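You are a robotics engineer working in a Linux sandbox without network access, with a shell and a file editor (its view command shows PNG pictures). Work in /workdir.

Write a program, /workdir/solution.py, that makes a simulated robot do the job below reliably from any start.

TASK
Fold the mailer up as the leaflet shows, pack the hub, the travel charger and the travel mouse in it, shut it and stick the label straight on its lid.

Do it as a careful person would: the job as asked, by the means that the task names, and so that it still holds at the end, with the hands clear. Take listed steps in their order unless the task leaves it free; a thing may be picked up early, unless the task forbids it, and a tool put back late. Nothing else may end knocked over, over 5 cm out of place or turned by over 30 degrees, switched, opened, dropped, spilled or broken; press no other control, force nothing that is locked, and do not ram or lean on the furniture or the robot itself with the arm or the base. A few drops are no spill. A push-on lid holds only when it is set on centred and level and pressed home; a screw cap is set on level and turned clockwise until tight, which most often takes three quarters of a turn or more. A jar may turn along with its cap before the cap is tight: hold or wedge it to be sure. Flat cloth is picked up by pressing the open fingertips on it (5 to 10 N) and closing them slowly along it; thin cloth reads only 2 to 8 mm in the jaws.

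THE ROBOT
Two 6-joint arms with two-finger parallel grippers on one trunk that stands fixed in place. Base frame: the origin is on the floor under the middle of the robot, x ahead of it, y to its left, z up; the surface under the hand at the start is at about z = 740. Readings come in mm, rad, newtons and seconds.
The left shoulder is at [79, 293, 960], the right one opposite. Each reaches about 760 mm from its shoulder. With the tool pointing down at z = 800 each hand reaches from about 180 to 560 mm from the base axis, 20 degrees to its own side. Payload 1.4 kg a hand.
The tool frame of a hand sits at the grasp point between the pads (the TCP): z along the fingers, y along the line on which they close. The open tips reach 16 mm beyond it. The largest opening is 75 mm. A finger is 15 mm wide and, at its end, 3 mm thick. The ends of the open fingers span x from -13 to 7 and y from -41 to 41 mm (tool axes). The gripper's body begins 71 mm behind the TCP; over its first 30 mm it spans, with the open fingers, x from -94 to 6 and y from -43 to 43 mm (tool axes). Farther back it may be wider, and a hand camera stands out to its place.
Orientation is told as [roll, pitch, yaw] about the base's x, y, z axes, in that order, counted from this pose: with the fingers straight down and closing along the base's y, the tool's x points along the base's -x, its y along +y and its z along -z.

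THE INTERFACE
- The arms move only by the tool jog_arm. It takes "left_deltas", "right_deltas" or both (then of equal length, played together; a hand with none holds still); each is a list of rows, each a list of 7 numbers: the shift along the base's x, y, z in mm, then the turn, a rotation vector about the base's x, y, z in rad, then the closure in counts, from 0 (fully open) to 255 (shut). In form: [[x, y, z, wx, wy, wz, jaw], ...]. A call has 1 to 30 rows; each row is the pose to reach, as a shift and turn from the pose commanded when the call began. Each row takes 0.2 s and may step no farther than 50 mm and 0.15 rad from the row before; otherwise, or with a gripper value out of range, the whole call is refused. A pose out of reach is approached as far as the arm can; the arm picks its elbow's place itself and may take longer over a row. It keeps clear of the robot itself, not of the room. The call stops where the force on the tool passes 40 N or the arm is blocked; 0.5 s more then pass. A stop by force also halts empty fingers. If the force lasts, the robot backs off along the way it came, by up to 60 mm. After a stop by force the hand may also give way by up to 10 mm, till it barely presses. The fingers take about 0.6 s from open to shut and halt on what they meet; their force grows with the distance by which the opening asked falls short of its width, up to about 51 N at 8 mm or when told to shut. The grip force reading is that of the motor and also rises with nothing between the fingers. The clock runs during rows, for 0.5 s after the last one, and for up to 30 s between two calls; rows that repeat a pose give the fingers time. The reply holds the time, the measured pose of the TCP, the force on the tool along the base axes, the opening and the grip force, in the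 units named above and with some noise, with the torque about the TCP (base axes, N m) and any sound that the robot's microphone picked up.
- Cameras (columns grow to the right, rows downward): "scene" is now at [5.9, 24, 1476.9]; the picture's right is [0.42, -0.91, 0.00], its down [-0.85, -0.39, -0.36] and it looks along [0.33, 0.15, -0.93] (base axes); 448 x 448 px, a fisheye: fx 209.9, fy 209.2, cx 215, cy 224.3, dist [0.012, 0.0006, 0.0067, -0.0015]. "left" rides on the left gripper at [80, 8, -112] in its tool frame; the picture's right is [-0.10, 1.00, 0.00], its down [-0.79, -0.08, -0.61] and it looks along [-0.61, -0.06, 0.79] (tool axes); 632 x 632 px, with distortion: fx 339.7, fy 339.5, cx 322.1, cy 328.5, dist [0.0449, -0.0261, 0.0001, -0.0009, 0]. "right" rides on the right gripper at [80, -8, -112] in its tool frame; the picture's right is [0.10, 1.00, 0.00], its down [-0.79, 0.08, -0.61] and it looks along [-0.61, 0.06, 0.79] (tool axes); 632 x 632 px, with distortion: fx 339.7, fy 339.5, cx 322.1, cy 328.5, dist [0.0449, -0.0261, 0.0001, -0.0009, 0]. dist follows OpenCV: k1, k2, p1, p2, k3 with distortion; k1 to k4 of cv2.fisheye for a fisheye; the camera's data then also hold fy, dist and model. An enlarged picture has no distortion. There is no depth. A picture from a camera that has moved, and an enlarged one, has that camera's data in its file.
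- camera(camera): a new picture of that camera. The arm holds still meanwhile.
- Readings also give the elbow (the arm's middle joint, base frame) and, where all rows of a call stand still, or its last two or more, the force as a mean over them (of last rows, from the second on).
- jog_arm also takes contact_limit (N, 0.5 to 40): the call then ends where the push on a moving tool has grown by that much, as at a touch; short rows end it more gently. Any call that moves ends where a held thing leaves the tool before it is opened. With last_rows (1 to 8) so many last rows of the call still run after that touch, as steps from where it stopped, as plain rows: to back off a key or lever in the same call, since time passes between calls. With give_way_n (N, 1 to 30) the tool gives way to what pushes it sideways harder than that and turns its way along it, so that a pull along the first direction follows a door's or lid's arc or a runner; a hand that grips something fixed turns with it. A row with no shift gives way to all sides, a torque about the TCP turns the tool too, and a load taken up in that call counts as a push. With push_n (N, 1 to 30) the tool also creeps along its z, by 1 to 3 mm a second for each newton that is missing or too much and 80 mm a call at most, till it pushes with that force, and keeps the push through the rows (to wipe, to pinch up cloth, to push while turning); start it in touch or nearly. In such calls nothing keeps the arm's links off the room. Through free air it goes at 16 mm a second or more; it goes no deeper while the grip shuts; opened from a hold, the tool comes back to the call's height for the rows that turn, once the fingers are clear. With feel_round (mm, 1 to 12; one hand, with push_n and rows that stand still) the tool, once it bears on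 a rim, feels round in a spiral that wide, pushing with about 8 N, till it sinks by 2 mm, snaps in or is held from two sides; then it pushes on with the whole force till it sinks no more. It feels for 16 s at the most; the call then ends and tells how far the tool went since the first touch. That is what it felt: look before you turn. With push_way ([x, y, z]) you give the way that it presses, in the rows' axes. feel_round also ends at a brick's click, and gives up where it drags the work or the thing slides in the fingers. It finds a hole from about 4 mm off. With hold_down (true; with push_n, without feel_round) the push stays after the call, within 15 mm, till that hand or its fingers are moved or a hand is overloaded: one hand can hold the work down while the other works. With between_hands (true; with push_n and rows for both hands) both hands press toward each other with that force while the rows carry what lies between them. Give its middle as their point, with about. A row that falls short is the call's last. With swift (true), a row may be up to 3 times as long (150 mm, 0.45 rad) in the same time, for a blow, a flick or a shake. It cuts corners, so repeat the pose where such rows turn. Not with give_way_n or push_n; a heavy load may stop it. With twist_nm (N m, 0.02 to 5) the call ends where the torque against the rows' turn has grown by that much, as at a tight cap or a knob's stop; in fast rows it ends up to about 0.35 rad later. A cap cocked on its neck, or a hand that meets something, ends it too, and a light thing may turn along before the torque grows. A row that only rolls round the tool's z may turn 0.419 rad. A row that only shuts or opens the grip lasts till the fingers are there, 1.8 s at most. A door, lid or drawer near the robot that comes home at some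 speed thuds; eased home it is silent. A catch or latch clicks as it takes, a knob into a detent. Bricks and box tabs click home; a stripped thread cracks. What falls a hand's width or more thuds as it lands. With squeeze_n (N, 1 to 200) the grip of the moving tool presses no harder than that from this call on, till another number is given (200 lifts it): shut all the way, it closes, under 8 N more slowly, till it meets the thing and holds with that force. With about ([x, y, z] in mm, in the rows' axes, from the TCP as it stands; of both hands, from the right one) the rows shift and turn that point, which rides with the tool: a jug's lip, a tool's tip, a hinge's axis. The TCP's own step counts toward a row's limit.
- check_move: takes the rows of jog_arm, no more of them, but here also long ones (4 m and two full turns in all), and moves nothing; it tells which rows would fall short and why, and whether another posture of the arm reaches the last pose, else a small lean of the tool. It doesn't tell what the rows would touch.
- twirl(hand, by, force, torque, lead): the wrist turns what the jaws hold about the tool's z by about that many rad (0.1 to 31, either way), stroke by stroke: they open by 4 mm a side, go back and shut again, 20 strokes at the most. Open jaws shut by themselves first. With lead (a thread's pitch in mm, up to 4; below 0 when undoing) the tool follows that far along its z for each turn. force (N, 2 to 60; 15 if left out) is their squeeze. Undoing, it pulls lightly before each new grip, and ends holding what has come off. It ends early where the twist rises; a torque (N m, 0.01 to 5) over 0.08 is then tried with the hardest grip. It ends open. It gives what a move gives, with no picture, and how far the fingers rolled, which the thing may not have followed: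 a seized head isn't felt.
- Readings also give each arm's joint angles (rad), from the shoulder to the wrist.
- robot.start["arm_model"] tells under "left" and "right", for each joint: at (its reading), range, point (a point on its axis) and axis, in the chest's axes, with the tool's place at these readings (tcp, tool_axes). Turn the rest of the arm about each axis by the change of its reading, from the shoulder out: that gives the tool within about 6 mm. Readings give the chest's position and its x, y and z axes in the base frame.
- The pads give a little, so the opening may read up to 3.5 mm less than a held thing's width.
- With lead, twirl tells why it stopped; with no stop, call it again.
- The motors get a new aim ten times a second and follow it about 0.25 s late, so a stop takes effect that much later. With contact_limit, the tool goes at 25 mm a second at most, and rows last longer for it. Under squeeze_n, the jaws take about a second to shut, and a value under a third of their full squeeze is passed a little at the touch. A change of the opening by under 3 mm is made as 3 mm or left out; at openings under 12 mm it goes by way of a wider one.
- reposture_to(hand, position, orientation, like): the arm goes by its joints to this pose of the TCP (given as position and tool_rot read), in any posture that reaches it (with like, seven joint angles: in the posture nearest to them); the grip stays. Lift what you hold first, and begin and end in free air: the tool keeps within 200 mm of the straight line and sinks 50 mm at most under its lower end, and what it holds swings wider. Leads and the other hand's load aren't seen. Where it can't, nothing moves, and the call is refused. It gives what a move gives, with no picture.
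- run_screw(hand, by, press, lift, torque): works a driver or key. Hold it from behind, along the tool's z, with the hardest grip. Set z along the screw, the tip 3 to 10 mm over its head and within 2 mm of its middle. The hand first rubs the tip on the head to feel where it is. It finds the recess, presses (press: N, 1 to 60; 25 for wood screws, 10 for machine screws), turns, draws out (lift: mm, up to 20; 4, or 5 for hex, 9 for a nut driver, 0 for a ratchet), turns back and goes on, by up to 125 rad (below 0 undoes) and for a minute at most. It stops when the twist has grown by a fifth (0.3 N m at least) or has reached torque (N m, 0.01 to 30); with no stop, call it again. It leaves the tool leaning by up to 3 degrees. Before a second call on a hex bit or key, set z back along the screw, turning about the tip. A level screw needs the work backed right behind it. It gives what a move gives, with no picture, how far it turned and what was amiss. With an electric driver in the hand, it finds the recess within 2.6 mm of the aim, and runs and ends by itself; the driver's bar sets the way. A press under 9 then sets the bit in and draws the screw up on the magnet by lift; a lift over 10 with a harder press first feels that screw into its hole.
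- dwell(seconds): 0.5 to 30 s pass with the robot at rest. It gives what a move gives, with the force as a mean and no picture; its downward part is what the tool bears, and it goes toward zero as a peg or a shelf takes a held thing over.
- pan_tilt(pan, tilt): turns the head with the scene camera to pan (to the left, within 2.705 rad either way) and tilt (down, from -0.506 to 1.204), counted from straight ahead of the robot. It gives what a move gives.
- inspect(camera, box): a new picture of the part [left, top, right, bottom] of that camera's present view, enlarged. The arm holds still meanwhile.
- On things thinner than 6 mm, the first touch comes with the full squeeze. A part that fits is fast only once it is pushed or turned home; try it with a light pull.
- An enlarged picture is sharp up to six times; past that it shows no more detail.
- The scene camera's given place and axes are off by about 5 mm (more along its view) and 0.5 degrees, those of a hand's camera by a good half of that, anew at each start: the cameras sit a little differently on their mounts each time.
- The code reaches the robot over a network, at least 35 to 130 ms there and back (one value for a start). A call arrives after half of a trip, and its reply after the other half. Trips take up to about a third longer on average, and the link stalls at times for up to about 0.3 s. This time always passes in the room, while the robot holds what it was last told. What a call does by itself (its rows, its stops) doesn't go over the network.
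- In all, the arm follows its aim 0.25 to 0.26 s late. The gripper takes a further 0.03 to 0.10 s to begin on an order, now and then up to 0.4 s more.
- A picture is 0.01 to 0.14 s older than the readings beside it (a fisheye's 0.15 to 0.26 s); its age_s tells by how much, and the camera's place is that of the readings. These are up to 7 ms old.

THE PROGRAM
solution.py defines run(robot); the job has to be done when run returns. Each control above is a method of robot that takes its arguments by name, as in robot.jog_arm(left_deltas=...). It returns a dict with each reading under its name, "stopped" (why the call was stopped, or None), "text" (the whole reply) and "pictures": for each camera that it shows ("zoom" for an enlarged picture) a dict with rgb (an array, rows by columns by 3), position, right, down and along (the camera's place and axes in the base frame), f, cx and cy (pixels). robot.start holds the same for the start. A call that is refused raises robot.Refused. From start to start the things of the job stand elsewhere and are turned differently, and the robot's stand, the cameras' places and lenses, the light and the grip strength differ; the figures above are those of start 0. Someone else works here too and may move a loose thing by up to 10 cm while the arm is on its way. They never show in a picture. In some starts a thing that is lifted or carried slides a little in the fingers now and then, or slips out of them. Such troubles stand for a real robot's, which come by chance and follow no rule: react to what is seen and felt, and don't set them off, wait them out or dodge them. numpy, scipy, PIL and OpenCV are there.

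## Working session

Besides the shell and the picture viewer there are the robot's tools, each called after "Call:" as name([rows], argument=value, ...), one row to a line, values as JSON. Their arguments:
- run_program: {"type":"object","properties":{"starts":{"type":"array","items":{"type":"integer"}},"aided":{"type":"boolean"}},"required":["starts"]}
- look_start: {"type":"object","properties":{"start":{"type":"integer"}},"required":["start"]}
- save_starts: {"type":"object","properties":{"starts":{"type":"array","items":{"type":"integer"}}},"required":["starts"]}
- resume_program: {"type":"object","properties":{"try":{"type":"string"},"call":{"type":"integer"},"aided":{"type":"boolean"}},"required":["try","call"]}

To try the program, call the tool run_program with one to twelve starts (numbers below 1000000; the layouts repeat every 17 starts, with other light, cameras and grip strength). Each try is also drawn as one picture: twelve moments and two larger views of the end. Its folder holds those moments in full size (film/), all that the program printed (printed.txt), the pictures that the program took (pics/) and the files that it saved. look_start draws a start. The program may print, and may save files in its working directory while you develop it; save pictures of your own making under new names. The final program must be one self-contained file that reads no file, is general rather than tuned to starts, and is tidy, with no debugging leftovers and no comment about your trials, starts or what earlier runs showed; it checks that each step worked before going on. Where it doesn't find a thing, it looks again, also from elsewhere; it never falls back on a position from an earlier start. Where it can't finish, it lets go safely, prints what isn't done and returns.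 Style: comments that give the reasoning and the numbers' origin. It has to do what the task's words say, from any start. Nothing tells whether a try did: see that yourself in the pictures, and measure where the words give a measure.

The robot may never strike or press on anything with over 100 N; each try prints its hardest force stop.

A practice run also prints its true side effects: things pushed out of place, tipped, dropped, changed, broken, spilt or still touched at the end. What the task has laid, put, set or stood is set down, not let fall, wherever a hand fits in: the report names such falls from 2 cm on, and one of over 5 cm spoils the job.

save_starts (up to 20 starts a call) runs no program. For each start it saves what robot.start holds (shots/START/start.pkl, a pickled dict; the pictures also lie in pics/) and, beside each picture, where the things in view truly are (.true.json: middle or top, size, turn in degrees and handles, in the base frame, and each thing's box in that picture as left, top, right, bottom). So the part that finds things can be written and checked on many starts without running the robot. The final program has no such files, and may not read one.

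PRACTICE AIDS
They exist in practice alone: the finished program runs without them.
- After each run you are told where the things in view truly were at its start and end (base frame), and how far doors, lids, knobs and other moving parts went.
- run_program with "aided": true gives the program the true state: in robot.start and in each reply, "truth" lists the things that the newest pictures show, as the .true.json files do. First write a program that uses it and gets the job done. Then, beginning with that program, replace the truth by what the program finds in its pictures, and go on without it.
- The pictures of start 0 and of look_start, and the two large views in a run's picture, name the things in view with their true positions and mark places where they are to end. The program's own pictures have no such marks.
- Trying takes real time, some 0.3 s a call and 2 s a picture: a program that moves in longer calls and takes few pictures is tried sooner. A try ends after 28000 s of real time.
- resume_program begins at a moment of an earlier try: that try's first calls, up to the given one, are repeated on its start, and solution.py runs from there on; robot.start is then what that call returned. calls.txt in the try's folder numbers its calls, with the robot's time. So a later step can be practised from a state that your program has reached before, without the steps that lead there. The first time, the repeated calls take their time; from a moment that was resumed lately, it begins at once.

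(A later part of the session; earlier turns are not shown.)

```bash
cd /workdir && ls && wc src/*.py && cat dev/stub.py && cat dev/harness.py && cat dev/aid.py
```

```text
ck
dev
old
pics
runs
shots
solution.py
src
start0
   156    706   5254 src/a_base.py
    76    597   4251 src/b_card.py
   267   1797  14453 src/c_arm.py
   129    968   7162 src/d_blank.py
   187   1385  10145 src/d_sight.py
   215   1294  10799 src/e_bench.py
   263   2020  15265 src/e_move.py
   185   1274  10461 src/e_pack.py
   343   2480  19323 src/f_fold.py
   126    824   6845 src/g_shut.py
   173   1334  10079 src/h_label.py
    91    405   4510 src/i_job.py
  2211  15084 118547 total
import sys;sys.path.insert(0,'/workdir/dev')
from aid import *
TRIES[0]=3
@safe
def run(robot): go(robot,snap={'tipped'})
"""dev only: loads src/*.py, adds checkpoints + logging"""
import glob,os,pickle,time,sys
for f in sorted(glob.glob('/workdir/src/*.py')): exec(compile(open(f).read(),f,'exec'))
np.set_printoptions(precision=1,suppress=True,linewidth=200)
SH={'front wall':'F','back wall':'B','lid':'lid','tuck flap':'tuck','left front ear':'LFe','right front ear':'RFe','left back ear':'LBe','right back ear':'RBe','left outer wall':'Lo','left wall top':'Lt','left inner wall':'Li','right outer wall':'Ro','right wall top':'Rt','right inner wall':'Ri','left lid wing':'Lw','right lid wing':'Rw'}
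def log(*a):
    with open('log.txt','a') as f: print(*a,file=f)
class Counted:
    def __init__(s,r,n): s._r=r;s.n=n;s.Refused=r.Refused;s.start=r.start;s.truth=r.start.get('truth');s.t=r.start.get('t');s.calls=[]
    def __getattr__(s,k):
        def f(**kw):
            r=getattr(s._r,k)(**kw);s.n+=1;s.truth=r.get('truth',s.truth);s.t=r.get('t',s.t)
            for l in r['text'].split('\n'):
                if k=='check_move': continue
                if 'of reach' in l or 'so far' not in l and ('sound' in l or 'heard' in l or 'stop' in l or 'short' in l): log('   #',s.n,l)
            return r
        return f
def truth(job):
    o=[]
    for t in job.robot.truth or []:
        n=t['name']
        if n=='mailer': o.insert(0,'box %d,%d,%d'%tuple(t['centre'])+f" h{wrap(t['yaw']+90):.0f}"+(f" TILT {t['tilt']}" if t['tilt'] else ''))
        elif 'now' in t and n[7:] in SH and abs(t['now'])>.9: o.append(f"{SH[n[7:]]}={t['now']:.0f}")
    if not any(x.startswith('B=') for x in o):
        for t in job.robot.truth or []:
            if t['name'].endswith('back ear') and job.place is not None:
                a=np.array(t['axis'])*(1 if 'left' in t['name'] else -1)@job.box[:3,:3];o.append(f'B~{np.degrees(np.arctan2(a[2],a[0])):.0f}');break
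    if not any(x.startswith('F=') for x in o):
        for t in job.robot.truth or []:
            if t['name'].endswith('front ear') and job.place is not None:
                a=np.array(t['axis'])*(1 if 'left' in t['name'] else -1)@job.box[:3,:3];o.append(f'F~{np.degrees(np.arctan2(-a[2],a[0])):.0f}');break
    return ' '.join(o[:1]+sorted(o[1:]))
def state(job,tag,*arms):
    o=f'[{job.robot.n}] {tag}: '+truth(job)
    for a in arms:
        B=invert(job.box)
        o+=f' | {a.name[0]} off {(B@a.tip)[:3,3]-(B@a.aim)[:3,3]} F {a.force.round().astype(int)} g{a.gap}'
    log(o)
def snap(job,tag,w=230,c=(20,0,20),hands=()):
    p=job.look(carry(job.box,np.array(c)+[[0,w,0],[0,-w,0]]));keep(job,p,tag);tr=list(job.robot.truth or [])
    for s in hands:
        keep(job,job.look_from(job.arms[s]),tag+'_'+job.arms[s].name[0]);tr+=[t for t in job.robot.truth or [] if t['name'] not in [x['name'] for x in tr]]
    job.robot.truth=tr
    state(job,tag);return p
def keep(job,p,tag):
    os.makedirs('snaps',exist_ok=True);n=f'snaps/{job.robot.n:04d}_{tag}'
    cv2.imwrite(n+'.png',p.rgb[...,::-1])
    pickle.dump(dict(data={k:v for k,v in p.data.items() if k!='rgb'},frame=p.frame,truth=job.robot.truth,place=job.place,folds=dict(getattr(job,'folds',{})),arms={s:dict(joints=a.joints,slack=a.slack,errors=a.errors,gap=a.gap,goal=a.goal) for s,a in job.arms.items()}),open(n+'.pkl','wb'))
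def ck(job,tag):
    job.rest();r=job.robot;job.robot=None
    os.makedirs('/workdir/ck',exist_ok=True)
    key='%s_%s_%s'%(job.reply['t'],job.reply['left_position'],job.reply['right_position'])
    pickle.dump((job,r.n),open(f'/workdir/ck/{os.path.basename(os.getcwd())}_{r.n}_t{job.reply["t"]}.pkl','wb'));job.robot=r
    log('CHECKPOINT',tag,os.path.basename(os.getcwd()),r.n)
JOB=[]
def begin(robot,cls):
    r=begin_(robot,cls);JOB[:]=[r[0]];return r
def begin_(robot,cls):
    if robot.start.get('t',1)==0: return cls(Counted(robot,0)),True
    st=os.path.basename(os.getcwd()).split('_')[1]
    c=sorted(glob.glob(f'/workdir/ck/*_{st}_*.pkl'),key=lambda f:(abs(float(f.split('_t')[-1][:-4])-robot.start['t']),-os.path.getmtime(f)))
    job,n=pickle.load(open(c[0],'rb'));job.__class__=cls;job.robot=Counted(robot,n);log('RESUMED',c[0],robot.start['t']);job.note(robot.start)
    return job,False

def tipzoom(job,a,tag,pt=(0,0,0),w=50):
    p=Picture(job.robot.start['pictures'][a.name]) if a.name in job.robot.start.get('pictures',{}) else Picture(pickle.load(open('/workdir/shots/0/start.pkl','rb'))['pictures'][a.name])
    u,v=p.pixels(pt,a.camera_seat())
    keep(job,Picture(job.robot.inspect(camera=a.name,box=[int(u-w),int(v-w),int(u+w),int(v+w)])['pictures']['zoom'],a.tip@a.camera_seat()),tag)

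def ang(job,name):
    for t in job.robot.truth or []:
        if t['name']=='mailer '+name: return t['now']
    return float('nan')
def tplace(job):
    for t in job.robot.truth or []:
        if t['name']=='mailer': return np.array([*t['centre'][:2],wrap(t['yaw']+90)])+getattr(job,'off',np.array([4,-5.4,-.4]))

def safe(f):
    def run(robot):
        try: f(robot)
        except Exception as e:
            import traceback
            log('EXC',repr(e),[(os.path.basename(x.filename)[:3],x.lineno) for x in traceback.extract_tb(e.__traceback__)][1:])
            if JOB: snap(JOB[0],'exc',hands=SIDES);state(JOB[0],'exc',*JOB[0].arms.values());log([(invert(JOB[0].box)@a.tip)[:3,3] for a in JOB[0].arms.values()])
    return run

def zoomat(job,a,tag,pt,w=50):
    """zoom of a hand camera at a point of the mailer's frame"""
    p=Picture(pickle.load(open('/workdir/shots/1/start.pkl','rb'))['pictures'][a.name],a.tip@a.camera_seat())
    u,v=np.clip(p.pixels(carry(job.box,pt)),w,632-w)
    keep(job,Picture(job.robot.inspect(camera=a.name,box=[int(u-w),int(v-w),int(u+w),int(v+w)])['pictures']['zoom'],p.frame),tag)
def fine(job,side='left'):
    a=[ang(job,side+n) for n in(' outer wall',' wall top',' inner wall')];c=np.cumsum(a)
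    log('   fine',a,'tab y %.1f z %.1f'%(FLOOR_Y+[57,7,58]@cos(c),1.4+[57,7,58]@sin(c)))
def thing(job,name):
    for t in job.robot.truth or []:
        if t['name']==name: return np.array([*t['centre'][:2],t['yaw']])+getattr(job,'off',np.array([4,-5.4,-.4]))
def tlog(job,*names):
    log('   ',*[f"{t['name']} {t['centre']} yaw {t['yaw']} tilt {t['tilt']} z{t['foot_top_z']};" for t in job.robot.truth or [] if t['name'] in names])

SNAP=set();TRIES=[2]
def fmt(a):
    if isinstance(a,(float,np.floating)): return f'{a:.2f}'
    if isinstance(a,(tuple,list)): return '('+','.join(map(fmt,a))+')'
    return str(a)
def pn(n): return n if isinstance(n,str) else ('L' if n[1]>0 else 'R')+n[0]
def mine(job,t):
    """a true place in the program's frame"""
    M=getattr(job,'M',np.eye(4));p=carry(M,t['centre'])
    return np.r_[p[:2],t['yaw']+bearing(M[:3,0])+(t['name']!='hub')*90]
def align(job):
    m=[t for t in job.robot.truth or [] if t['name']=='mailer']
    if m: job.M=job.box@invert(on_table(*m[0]['centre'][:2],m[0]['yaw']+90))
def err(job,name,place):
    for t in job.robot.truth or []:
        if t['name']==name and place is not None:
            e=place-mine(job,t);e[2]=wrap(e[2],180);return f'err{e}'
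    return 'err?'
def trace(job,tag,*args):
    if "play" in job.__dict__: return
    arms=[a for a in args if isinstance(a,Arm)];pics=[a for a in args if isinstance(a,Picture)];rest=[a for a in args if not isinstance(a,(Arm,Picture))]
    for p in pics: keep(job,p,tag.replace(' ','_'))
    n=job.robot.n
    if tag=='gauged': return align(job)
    if tag=='seek': return log(f'[{n}] seek',args[0],fmt(args[1]),err(job,args[0],args[1][1]))
    if tag=='sight': return log(f'[{n}] sight',*map(fmt,rest),err(job,rest[0],None if rest[2] is None else job.things[rest[0]]+rest[2]))
    if tag=='survey': return log(f'[{n}] survey',job.place,err(job,'mailer',job.place),fmt(rest[1]),*[f'{pn(k)}:{job.folds[k]:.0f}' for k in rest[0]],'|',truth(job))
    if tag in('label','slip'):
        T={t['name']:t for t in job.robot.truth or []};e=''
        if 'label' in T and 'mailer' in T: m,l=T['mailer'],T['label'];e=f"true {about(UP,-m['yaw']-90)@(np.array(l['centre'])-m['centre'])} {wrap(l['yaw']-m['yaw'])}"
        return log(f'[{n}] label',*map(fmt,rest),e)
    if tag in('lag','dragged','note'): return log(f'[{n}]',tag,*map(fmt,rest))
    if tag in SNAP or tag=='trouble' or '*' in SNAP:
        tr=[]
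        for nm,p in [('',job.look(carry(job.box,np.array([20,0,20])+[[0,260,0],[0,-260,0]])))]:
            keep(job,p,tag.replace(' ','_'));tr=list(job.robot.truth or [])
        for a in arms:
            keep(job,job.look_from(a),tag.replace(' ','_')+'_'+a.name[0]);tr+=[t for t in job.robot.truth or [] if t['name'] not in [x['name'] for x in tr]]
        job.robot.truth=tr
    state(job,' '.join([tag]+list(map(fmt,rest))),*arms)
def go(robot,upto=99,snap=(),cls=None):
    SNAP.clear();SNAP.update(snap)
    j,fresh=begin(robot,cls or Job)
    for i,(n,f) in enumerate(j.steps()):
        if getattr(j,'stage',0)<=i<=upto:
            log(f'--- {i} {n} [{j.robot.n}] t={j.robot.t}');(j.insist(f,TRIES[0]) if i>0 else f());j.stage=i+1;ck(j,n)
    return j
from harness import *
import harness
```

```bash
cd /workdir && cat src/a_base.py src/b_card.py src/c_arm.py
```

```text
"""Fold a roll-end mailer, pack three things in it, shut it and label it.

Lengths are mm. Angles are degrees, except joint angles and rotation vectors (rad).
"""
import copy
import re
from collections import namedtuple
from contextlib import suppress

import cv2
import numpy as np
from numpy.lib.stride_tricks import sliding_window_view
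from scipy.ndimage import map_coordinates
from scipy.optimize import least_squares
from scipy.spatial.distance import cdist
from scipy.spatial.transform import Rotation

TABLE_Z = 740.0
LEFT, RIGHT = 1, -1                 # a side is the sign of y on that side
SIDES = (LEFT, RIGHT)
UP = np.array([0.0, 0.0, 1.0])


class Stuck(Exception):
    """A step did not work, nor did trying it again."""


# ---------------------------------------------------------------- geometry

def turn(vector):
    return cv2.Rodrigues(np.asarray(vector, float))[0]


def turn_vector(matrix):
    return Rotation.from_matrix(matrix).as_rotvec()


def about(axis, degrees):
    return turn(np.radians(degrees) * np.asarray(axis, float))


def pose(place, axes=np.eye(3)):
    out = np.eye(4)
    out[:3, :3], out[:3, 3] = axes, place
    return out


def invert(frame):
    return pose(-frame[:3, :3].T @ frame[:3, 3], frame[:3, :3].T)


def carry(frame, points):
    return np.asarray(points, float) @ frame[:3, :3].T + frame[:3, 3]


def nudge(six):
    return pose(six[:3], turn(six[3:6]))


def blend(a, b, share):
    swing = turn_vector(b[:3, :3] @ a[:3, :3].T)
    return pose(a[:3, 3] + share * (b[:3, 3] - a[:3, 3]), turn(share * swing) @ a[:3, :3])


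def apart(a, b):
    """Distance (mm) and angle (rad) between two poses."""
    cosine = (np.sum(a[:3, :3] * b[:3, :3]) - 1) / 2
    return np.linalg.norm(a[:3, 3] - b[:3, 3]), np.arccos(np.clip(cosine, -1, 1))


def on_table(x, y, heading):
    return pose([x, y, TABLE_Z], about(UP, heading))


def unit(vector):
    vector = np.asarray(vector, float)
    return vector / (np.linalg.norm(vector, axis=-1, keepdims=True) + 1e-12)


def cos(degrees):
    return np.cos(np.radians(degrees))


def sin(degrees):
    return np.sin(np.radians(degrees))


def bearing(vector):
    return np.degrees(np.arctan2(vector[1], vector[0]))


def wrap(degrees, period=360):
    return (degrees + period / 2) % period - period / 2


def shift(place, goal):
    """From one place (x, y, heading) to another."""
    return np.array([goal[0] - place[0], goal[1] - place[1], wrap(goal[2] - place[2])])


def climb(score, ways):
    """The numbers near zero that score highest, sought along the ways in ever shorter steps."""
    x = np.zeros(ways.shape[1])
    best = score(x)
    for step in (16, 8, 4, 2, 1, 0.5):
        before = None
        while before != best:
            before = best
            for way in np.r_[ways, -ways] * step:
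                while (tried := score(x + way)) > best:
                    x, best = x + way, tried
    return x


# ---------------------------------------------------------------- pictures

class Picture:
    """A camera's picture with its lens, and the pose that the camera is believed to have had."""

    def __init__(self, data, frame=None):
        self.data, self.rgb = data, data["rgb"]
        axes = Rotation.from_matrix(np.c_[data["right"], data["down"], data["along"]])
        self.told = pose(data["position"], axes.as_matrix())
        self.frame = self.told if frame is None else frame

    def pixels(self, points, frame=None):
        data = self.data
        x, y, z = np.moveaxis(carry(invert(self.frame if frame is None else frame), points), -1, 0)
        k = data.get("dist")
        if data.get("model") == "fisheye":
            r = np.hypot(x, y) + 1e-9
            t = np.arctan2(r, z)
            scale = (t + k[0] * t ** 3 + k[1] * t ** 5 + k[2] * t ** 7 + k[3] * t ** 9) / r
            a, b = x * scale, y * scale
        else:
            a, b = x / np.maximum(z, 1e-3), y / np.maximum(z, 1e-3)
            if k is not None:
                r2 = np.minimum(a * a + b * b, 2.2)     # the polynomial holds only up to the corners
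                scale = 1 + k[0] * r2 + k[1] * r2 ** 2 + k[4] * r2 ** 3
                a, b = (a * scale + 2 * k[2] * a * b + k[3] * (r2 + 2 * a * a),
                        b * scale + k[2] * (r2 + 2 * b * b) + 2 * k[3] * a * b)
        # cx and cy count from a pixel's corner, array indices from its middle.
        return np.stack([data["cx"] - 0.5 + data["f"] * a,
                         data["cy"] - 0.5 + data.get("fy", data["f"]) * b], -1)

    def logs(self, blur=0.8):
        """Logarithms of red, green and blue: their differences don't depend on light or shade."""
        return np.log(cv2.GaussianBlur(self.rgb.astype(np.float32), (0, 0), blur) + 2)

    def sample(self, image, points):
        """The values of an image of this picture's size at points in the room; nan outside it."""
        at = self.pixels(points).astype(np.float32).reshape(-1, 2)
        rows = np.pad(at, ((0, 1024 - len(at) % 1024), (0, 0))).reshape(-1, 1024, 2)    # remap takes only grids
        values = cv2.remap(image, rows, None, cv2.INTER_LINEAR, borderValue=(np.nan,) * 4)
        return values.reshape(rows.size // 2, -1)[:len(at)].reshape(np.shape(points)[:-1] + image.shape[2:])


# ---------------------------------------------------------------- the mailer
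# Its frame lies on the table under the middle of its floor: x toward the lid, y to the left, z up.
# The measures are those of the blank, taken from pictures of it straightened to the table's plane.

CARD = 2.8                          # thickness; the creases turn about its middle
FLOOR_X, FLOOR_Y = 56.5, 103.2      # from the middle to the creases of the walls
WALL = 57.0                         # from a wall's crease to its top
LID, TUCK = 110.0, 50.4
EAR_Y, WING_Y = 100.0, 92.0         # creases of the ears and of the lid's wings
TUCK_Y = 87.3                       # end of the tuck flap
RIM, INNER = 7.0, 55.0              # top strip and inner leaf of a double side wall

# The left half of the blank's outline, from the tuck flap round to the thumb notch.
OUTLINE = np.array([
    (273.9, 0), (273.9, 67), (271, 77), (263.5, 84.4), (253.5, 87.3), (224, 87.3), (223, 92), (217, 92),
    (200, 140), (163, 140), (145.8, 130.3), (130.1, 118.4), (119.8, 105.3), (115.5, 92), (113.5, 92),
    (113, 100), (111.6, 101), (109.8, 127), (95.8, 152.3), (63, 152.3), (58.2, 149), (58.1, 160),
    (54.2, 160), (51.1, 222.2), (-51.1, 222.2), (-54.2, 160), (-58.1, 160), (-58.2, 149), (-63, 152.3),
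    (-95.8, 152.3), (-109.8, 127), (-111.6, 101), (-113.4, 100), (-113.4, 11), (-105.5, 8), (-102, 0)])
OUTLINE = np.r_[OUTLINE, OUTLINE[-2:0:-1] * [1, -1]]


def rectangle(x0, x1, y0, y1):
    return [(x0, y0), (x1, y0), (x1, y1), (x0, y1)]


def list_panels():
    """{panel: (the panel it hangs on, a point of its crease, the way it lies from there, its corners)}."""
    top, lid, rim = FLOOR_X + WALL, FLOOR_X + WALL + LID, FLOOR_Y + WALL
    tuck = [(273.9, 67), (271, 77), (263.5, 84.4), (253.5, 87.3), (lid, 87.3)]
    panels = {
        "floor": (None, (FLOOR_X, 0), (-1, 0), rectangle(-FLOOR_X, FLOOR_X, -FLOOR_Y, FLOOR_Y)),
        "front": ("floor", (-FLOOR_X, 0), (-1, 0), rectangle(-top, -FLOOR_X, -EAR_Y, EAR_Y)),
        "back": ("floor", (FLOOR_X, 0), (1, 0), rectangle(FLOOR_X, top, -EAR_Y, EAR_Y)),
        "lid": ("back", (top, 0), (1, 0), rectangle(top, lid, -WING_Y, WING_Y)),
        "tuck": ("lid", (lid, 0), (1, 0), [(x, -y) for x, y in tuck[::-1]] + tuck)}
    ear = np.array([(58.2, EAR_Y), (111.6, EAR_Y), (109.8, 127), (95.8, 152.3), (63, 152.3), (58.2, 149)])
    wing = [(115.5, WING_Y), (217, WING_Y), (200, 140), (163, 140), (145.8, 130.3), (130.1, 118.4), (119.8, 105.3)]
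    for side in SIDES:
        for name, parent, y, corners in [
                ("front ear", "front", EAR_Y, ear[::-1] * [-1, 1]),
                ("back ear", "back", EAR_Y, ear),
                ("wing", "lid", WING_Y, wing),
                ("outer", "floor", FLOOR_Y, rectangle(-58.1, 58.1, FLOOR_Y, rim)),
                ("rim", ("outer", side), rim, rectangle(-54.2, 54.2, rim, rim + RIM)),
                ("inner", ("rim", side), rim + RIM, [(-54, rim + RIM), (54, rim + RIM), (51.1, 222.2), (-51.1, 222.2)])]:
            panels[name, side] = (parent, (0, side * y), (0, side), np.array(corners)[::side] * [1, side])
    return {name: (parent, np.r_[point, CARD / 2], np.r_[way, 0], np.array(corners, float))
            for name, (parent, point, way, corners) in panels.items()}


PANELS = list_panels()


def panel_frames(box, folds):
    """For each panel the pose that takes its points in the flat blank to where the folds put them."""
    frames = {None: box}
    for name, (parent, point, way, _) in PANELS.items():
        bend = about([way[1], -way[0], 0], folds.get(name, 0.0))
        frames[name] = frames[parent] @ pose(point - bend @ point, bend)
    del frames[None]
    return frames


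def edge_points(corners, spacing, shortest=10.0):
    """Points along the edges of an anticlockwise polygon, and the outward normal at each."""
    points, normals = [], []
    for a, b in zip(corners, np.roll(corners, -1, 0)):
        length, way = np.linalg.norm(b - a), unit(b - a)
        if length >= shortest:
            for t in np.linspace(2.5, length - 2.5, max(2, int(length / spacing))):
                points.append([*(a + way * t), 0])
                normals.append([way[1], -way[0], 0])
    return np.array(points), np.array(normals)


# ---------------------------------------------------------------- the arms

JOINTS = [0, 1, 3, 4, 5, 6]         # the third of the seven readings is no joint
STRAIGHT_DOWN = np.diag([-1.0, 1.0, -1.0])
TIP = pose([0, 0, 16])              # poses of a hand are those of the point between its fingers' ends
FULL_OPENING = 75.0
# Joint angles with the hand high up and outside the head camera's view of the table.
PARKED = np.array([-0.55, -0.05, 1.75, 1.40, 1.57, -0.5])
# N m for each rad that a joint lags behind its command, from pressing on the table.
STIFFNESS = np.array([300.0, 280.0, 250.0, 22.0, 15.0, 10.0])

# An arm's errors: the pose of its foot (6 numbers), the zero of each joint (6), the seat of its
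# camera (6) and the sag of each joint (6, rad per N m). USUAL and SPREAD are what is expected.
FOOT, ZERO, SEAT, SAG = (slice(i, i + 6) for i in range(0, 24, 6))
USUAL = np.r_[np.zeros(18), 0, 0.001, 0.0003, 0.007, 0.007, 0]
SPREAD = np.r_[15, 15, 10, 0.02, 0.02, 1e-6, 0.02, 0.02, 0.02, 0.06, 0.06, 0.06,
               3, 3, 4, 0.006, 0.006, 0.006, 1e-6, 0.0005, 0.0007, 0.002, 0.002, 1e-6]
PLAY = np.array([1.5, 0.5, 0.25, 0.3, 0.55, 0.4]) / 1000    # half the backlash of each gear
LINK_KG = np.array([1.47, 0.98, 0.47, 0.4, 0.6])            # rough; the sag is fitted against them


def hand(yaw=0.0, lean=0.0, toward=0.0):
    """Axes of a hand whose camera looks along yaw, leant so that its fingers point toward a bearing."""
    return about([sin(toward), -cos(toward), 0], lean) @ about(UP, yaw) @ STRAIGHT_DOWN


class Arm:
    def __init__(self, start, side):
        self.side, self.name = side, "left" if side == LEFT else "right"
        model = start["arm_model"][self.name]
        chest = pose(start["chest position"], np.transpose(start["chest axes"]))
        self.zero = np.array(model["at"])[JOINTS]
        self.low, self.high = np.array(model["range"])[JOINTS].T + [[0.02], [-0.02]]
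        self.points = carry(chest, np.array(model["point"])[JOINTS])
        self.axes = unit(np.array(model["axis"])[JOINTS] @ chest[:3, :3].T)
        self.tool = chest @ pose(model["tcp"], Rotation.from_matrix(np.transpose(model["tool_axes"])).as_matrix())
        self.errors = USUAL.copy()
        self.sightings = []
        self.finger_ends = []
        self.opening = FULL_OPENING
        self.read(start)
        self.mount = invert(self.reading) @ Picture(start["pictures"][self.name]).told
        self.goal = self.joints.copy()      # where the joints are meant to be ...
        self.push = np.zeros(3)             # ... the force meant for the fingertips there ...
        self.command = self.reading         # ... and the pose of the TCP that was asked for that
        self.trim = np.zeros(3)             # added to each command, for what the tool rests off it
        self.slack = np.zeros(6)            # how far each link trails its motor within the backlash

    def read(self, reply):
        turned = Rotation.from_euler("xyz", reply[self.name + "_tool_rot"]).as_matrix()
        self.reading = pose(reply[self.name + "_position"], turned @ STRAIGHT_DOWN)
        self.gap = reply[self.name + "_opening"]
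        self.force = np.array(reply.get(self.name + "_mean force", reply[self.name + "_ft_force"]))
        # The pose is read more finely than the joints are, so the joints are worked out from it.
        coarse = np.array(reply[self.name + "_joint angles"])[JOINTS]
        self.joints = self.solve(self.reading, coarse, lambda q: self.chain(q)[0], limited=False)[0]

    def chain(self, joints):
        """The TCP's pose as it would be read, and a point on and the direction of each joint's axis."""
        axes, place = np.eye(3), np.zeros(3)
        points, ways = np.empty((6, 3)), np.empty((6, 3))
        for i in range(6):
            points[i], ways[i] = axes @ self.points[i] + place, axes @ self.axes[i]
            axes = axes @ turn(self.axes[i] * (joints[i] - self.zero[i]))
            place = points[i] - axes @ self.points[i]
        return pose(place, axes) @ self.tool, points, ways

    def weight(self, joints):
        """The torque of the arm's own weight on each joint."""
        tool, points, ways = self.chain(joints)
        middles = np.r_[(points[1:4] + points[2:5]) / 2, points[5:], [carry(tool, [-44, 0, -90])]]
        mass = np.cumsum(LINK_KG[::-1])[::-1, None]
        lever = np.cumsum((middles * LINK_KG[:, None])[::-1], 0)[::-1] - mass * points[1:]
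        return np.r_[0, 0.00981 * (lever[:, 0] * ways[1:, 1] - lever[:, 1] * ways[1:, 0])]

    def tip_at(self, joints, errors=None):
        """Where the fingertips truly are when the joints read so."""
        errors = self.errors if errors is None else errors
        foot = pose(self.points[0]) @ nudge(errors[FOOT]) @ pose(-self.points[0])
        return foot @ self.chain(joints + errors[ZERO] + errors[SAG] * self.weight(joints))[0] @ TIP

    def camera_seat(self, errors=None):
        return invert(TIP) @ self.mount @ nudge((self.errors if errors is None else errors)[SEAT])

    @property
    def tip(self):
        return self.tip_at(self.joints - self.slack)

    @property
    def aim(self):
        return self.tip_at(self.goal)

    def solve(self, target, joints, forward=None, limited=True):
        """Joint angles near the given ones for a pose, and by how much (mm) they miss it."""
        forward = forward or self.tip_at
        for _ in range(40):
            now = forward(joints)
            # A turn is weighed by the 200 mm from the wrist to the fingers.
            miss = np.r_[target[:3, 3] - now[:3, 3], 200 * turn_vector(target[:3, :3] @ now[:3, :3].T)]
            if miss @ miss < 0.002:
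                break
            tool, points, ways = self.chain(joints)
            slopes = np.c_[np.cross(ways, tool[:3, 3] - points), 200 * ways]
            step = np.linalg.solve(slopes @ slopes.T + 25 * np.eye(6), slopes @ miss)
            joints = joints + step * min(1, 0.4 / (abs(step).max() + 1e-9))
            if limited:
                joints = np.clip(joints, self.low, self.high)
        return joints, np.linalg.norm(miss)

    def posture(self, target):
        """Joint angles for a pose with the elbow up and the wrist unflipped, or None if out of reach."""
        way = target[:2, 3] - self.points[0, :2]
        seed = np.array([-self.side * np.arctan2(way[1], way[0]), 0.6, 1.6, 0.8, 1.57, 0.0])
        joints, miss = self.solve(target, seed)
        return joints if miss < 1 else None

    def leeway(self, joints):
        return np.minimum(joints - self.low, self.high - joints).min()

    def asked(self, joints, push):
        """The pose to command so that the soft joints press with that force where they are stopped."""
        tool, points, ways = self.chain(joints)
        torques = np.cross(ways, (tool @ TIP)[:3, 3] - points) @ push / 1000
        return pose(self.trim) @ self.chain(np.clip(joints + torques / STIFFNESS, self.low, self.high))[0]

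    def row(self, to, opening):
        """The row of jog_arm for a pose of the TCP and an opening."""
        swing = turn_vector(to[:3, :3] @ self.command[:3, :3].T)
        return np.r_[(to - self.command)[:3, 3], swing, np.clip(255 * (1 - opening / FULL_OPENING), 0, 255)].tolist()

    # A plan is a list of steps (joints, push, opening), one for each 0.2 s.

    def along(self, poses, speed=100.0, push=(0, 0, 0), opening=None):
        """Plan straight lines through the poses at a speed (mm/s); push and opening may be one for each."""
        pushes = np.broadcast_to(np.asarray(push, float), (len(poses), 3))
        openings = np.broadcast_to(self.opening if opening is None else opening, len(poses))
        plan, joints, last = [], self.goal, (self.aim, self.push, self.opening)
        for now in zip(poses, pushes, openings):
            far, wide = apart(last[0], now[0])
            # A push grows by 3 N a step at most, so that it doesn't come as a blow.
            count = int(np.ceil(max(max(far, 200 * wide) / (0.2 * speed), np.linalg.norm(now[1] - last[1]) / 3, 1)))
            for share in np.arange(1, count + 1) / count:
                joints, miss = self.solve(blend(last[0], now[0], share), joints)
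                if miss > 6:
                    raise Stuck(f"the {self.name} hand can't reach {np.round(now[0][:3, 3])}")
                plan.append((joints, last[1] + share * (now[1] - last[1]), last[2] + share * (now[2] - last[2])))
            last = now
        return plan

    def swing(self, joints, opening=None):
        """Plan a move through free air by the joints."""
        count = int(np.ceil(abs(joints - self.goal).max() / 0.12)) + 1
        opening = self.opening if opening is None else opening
        return [(self.goal + (joints - self.goal) * i / count, np.zeros(3), opening) for i in range(1, count + 1)]


def shorten(steps):
    """Divide steps {arm: (pose, opening)} so that none is longer than a row may be: 50 mm and 0.15 rad."""
    out, last = [], {arm: arm.command for arm in steps[0]}
    for step in steps:
        parts = int(max(max(np.divide(apart(last[arm], step[arm][0]), (48, 0.145))) for arm in step)) + 1
        out += [{arm: (blend(last[arm], to, (k + 1) / parts), opening) for arm, (to, opening) in step.items()}
                for k in range(parts)]
        last = {arm: step[arm][0] for arm in step}
    return out


def harmless(stopped, heard):
    """Whether a move may go on, given why its last call was stopped and the text of all its calls."""
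    if not stopped:
        return all(float(miss) < 25 for miss in re.findall(r"short by ([\d.]+) mm", heard)) and heard.count("short by") < 20
    if "left the tool" in stopped:      # card that gives way between the jaws is taken for a dropped thing
        return heard.count("left the tool") < 9
    # Card that lands on its edge makes the force peak for a moment. What is truly in the way stops the hand again.
    return "passed its limit" in stopped and heard.count("passed its limit") < 2


class Rig:
    """The robot, with the errors of its arms and cameras taken out."""

    def __init__(self, robot):
        self.robot = robot
        self.arms = {side: Arm(robot.start, side) for side in SIDES}
        self.reply = robot.start
        self.head = None                # the head camera's whole picture; the head then stays put

    def note(self, reply):
        self.reply = reply
        for arm in self.arms.values():
            arm.read(reply)
        return reply

    def anchor(self, arm):
        """Command the pose that the arm is in: rows count from the command, so it has to be known."""
        turned = Rotation.from_matrix(arm.reading[:3, :3] @ STRAIGHT_DOWN).as_euler("xyz")
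        arm.command = arm.reading
        try:
            self.note(self.robot.reposture_to(hand=arm.name, position=arm.command[:3, 3].tolist(),
                                              orientation=turned.tolist(),
                                              like=self.reply[arm.name + "_joint angles"]))
        except self.robot.Refused:
            pass                        # the reading is within a millimetre or two of the command

    def play(self, plans, **options):
        """Run the plans {arm: plan} together. Returns what was heard meanwhile."""
        plans = {arm: plans.get(arm, [(arm.goal, arm.push, arm.opening)]) for arm in self.arms.values()}
        steps = [{} for _ in range(max(len(plan) for plan in plans.values()))]
        for arm, plan in plans.items():
            for i, step in enumerate(steps):
                joints, arm.push, arm.opening = plan[min(i, len(plan) - 1)]
                arm.slack, arm.goal = np.clip(arm.slack + joints - arm.goal, -PLAY, PLAY), joints
                step[arm] = arm.asked(joints, arm.push), arm.opening
        heard = ""
        while steps:
            steps = shorten(steps)
            reply = self.note(self.robot.jog_arm(
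                **{arm.name + "_deltas": [arm.row(*step[arm]) for step in steps[:30]] for arm in plans}, **options))
            heard, stopped = heard + reply["text"], reply["stopped"]
            # A call ends with the row in which it is stopped or falls short.
            row = re.search(r"(?:stopped in|as the arm can:) row (\d+)", reply["text"])
            done = int(row[1]) if row else len(steps[:30])
            for arm in plans:
                arm.command = steps[done - 1][arm][0]
                if stopped or arm.name + " hand out of reach" in reply["text"]:
                    self.anchor(arm)
            if not harmless(stopped, heard):
                for arm in plans:
                    arm.goal, arm.push = arm.joints.copy(), np.zeros(3)
                raise Stuck(f"a move ended early ({(stopped or 'out of reach').split(' (the')[0]})")
            steps = steps[done - bool(stopped):]
        return heard

    def move(self, arm, poses, speed=100.0, push=(0, 0, 0), opening=None, **options):
        return self.play({arm: arm.along(poses, speed, push, opening)}, **options)

    def settle(self, *arms):
        """In free air, take out what the hands have come to rest off their aims."""
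        for _ in range(2):
            off = {arm: arm.aim[:3, 3] - arm.tip[:3, 3] for arm in arms}
            arms = [arm for arm in arms if np.linalg.norm(off[arm]) > 1.2]
            for arm in arms:
                arm.trim = np.clip(arm.trim + 0.8 * off[arm], -12, 12)
            if arms:
                self.play({arm: arm.along([arm.aim]) * 2 for arm in arms})

    def rest(self, seconds=0.5):
        self.note(self.robot.dwell(seconds=seconds))

    def aim_head(self, pan=0.0, tilt=1.1):
        self.note(self.robot.pan_tilt(pan=pan, tilt=tilt))
        self.rest()
        self.head = Picture(self.robot.camera(camera="scene")["pictures"]["scene"])

    def look(self, points):
        """An enlarged picture from the head that takes in the points."""
        at = self.head.pixels(points)
        size = self.head.rgb.shape[0]
        half = min(max(np.ptp(at, axis=0).max() / 2 + 2, 20), size / 2)
        middle = np.clip((at.min(0) + at.max(0)) / 2, half, size - half)
        box = [int(v) for v in np.r_[middle - half, middle + half].round()]
        return Picture(self.robot.inspect(camera="scene", box=box)["pictures"]["zoom"], self.head.frame)

    def look_from(self, arm):
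        data = self.robot.camera(camera=arm.name)["pictures"][arm.name]
        return Picture(data, arm.tip @ arm.camera_seat())
```

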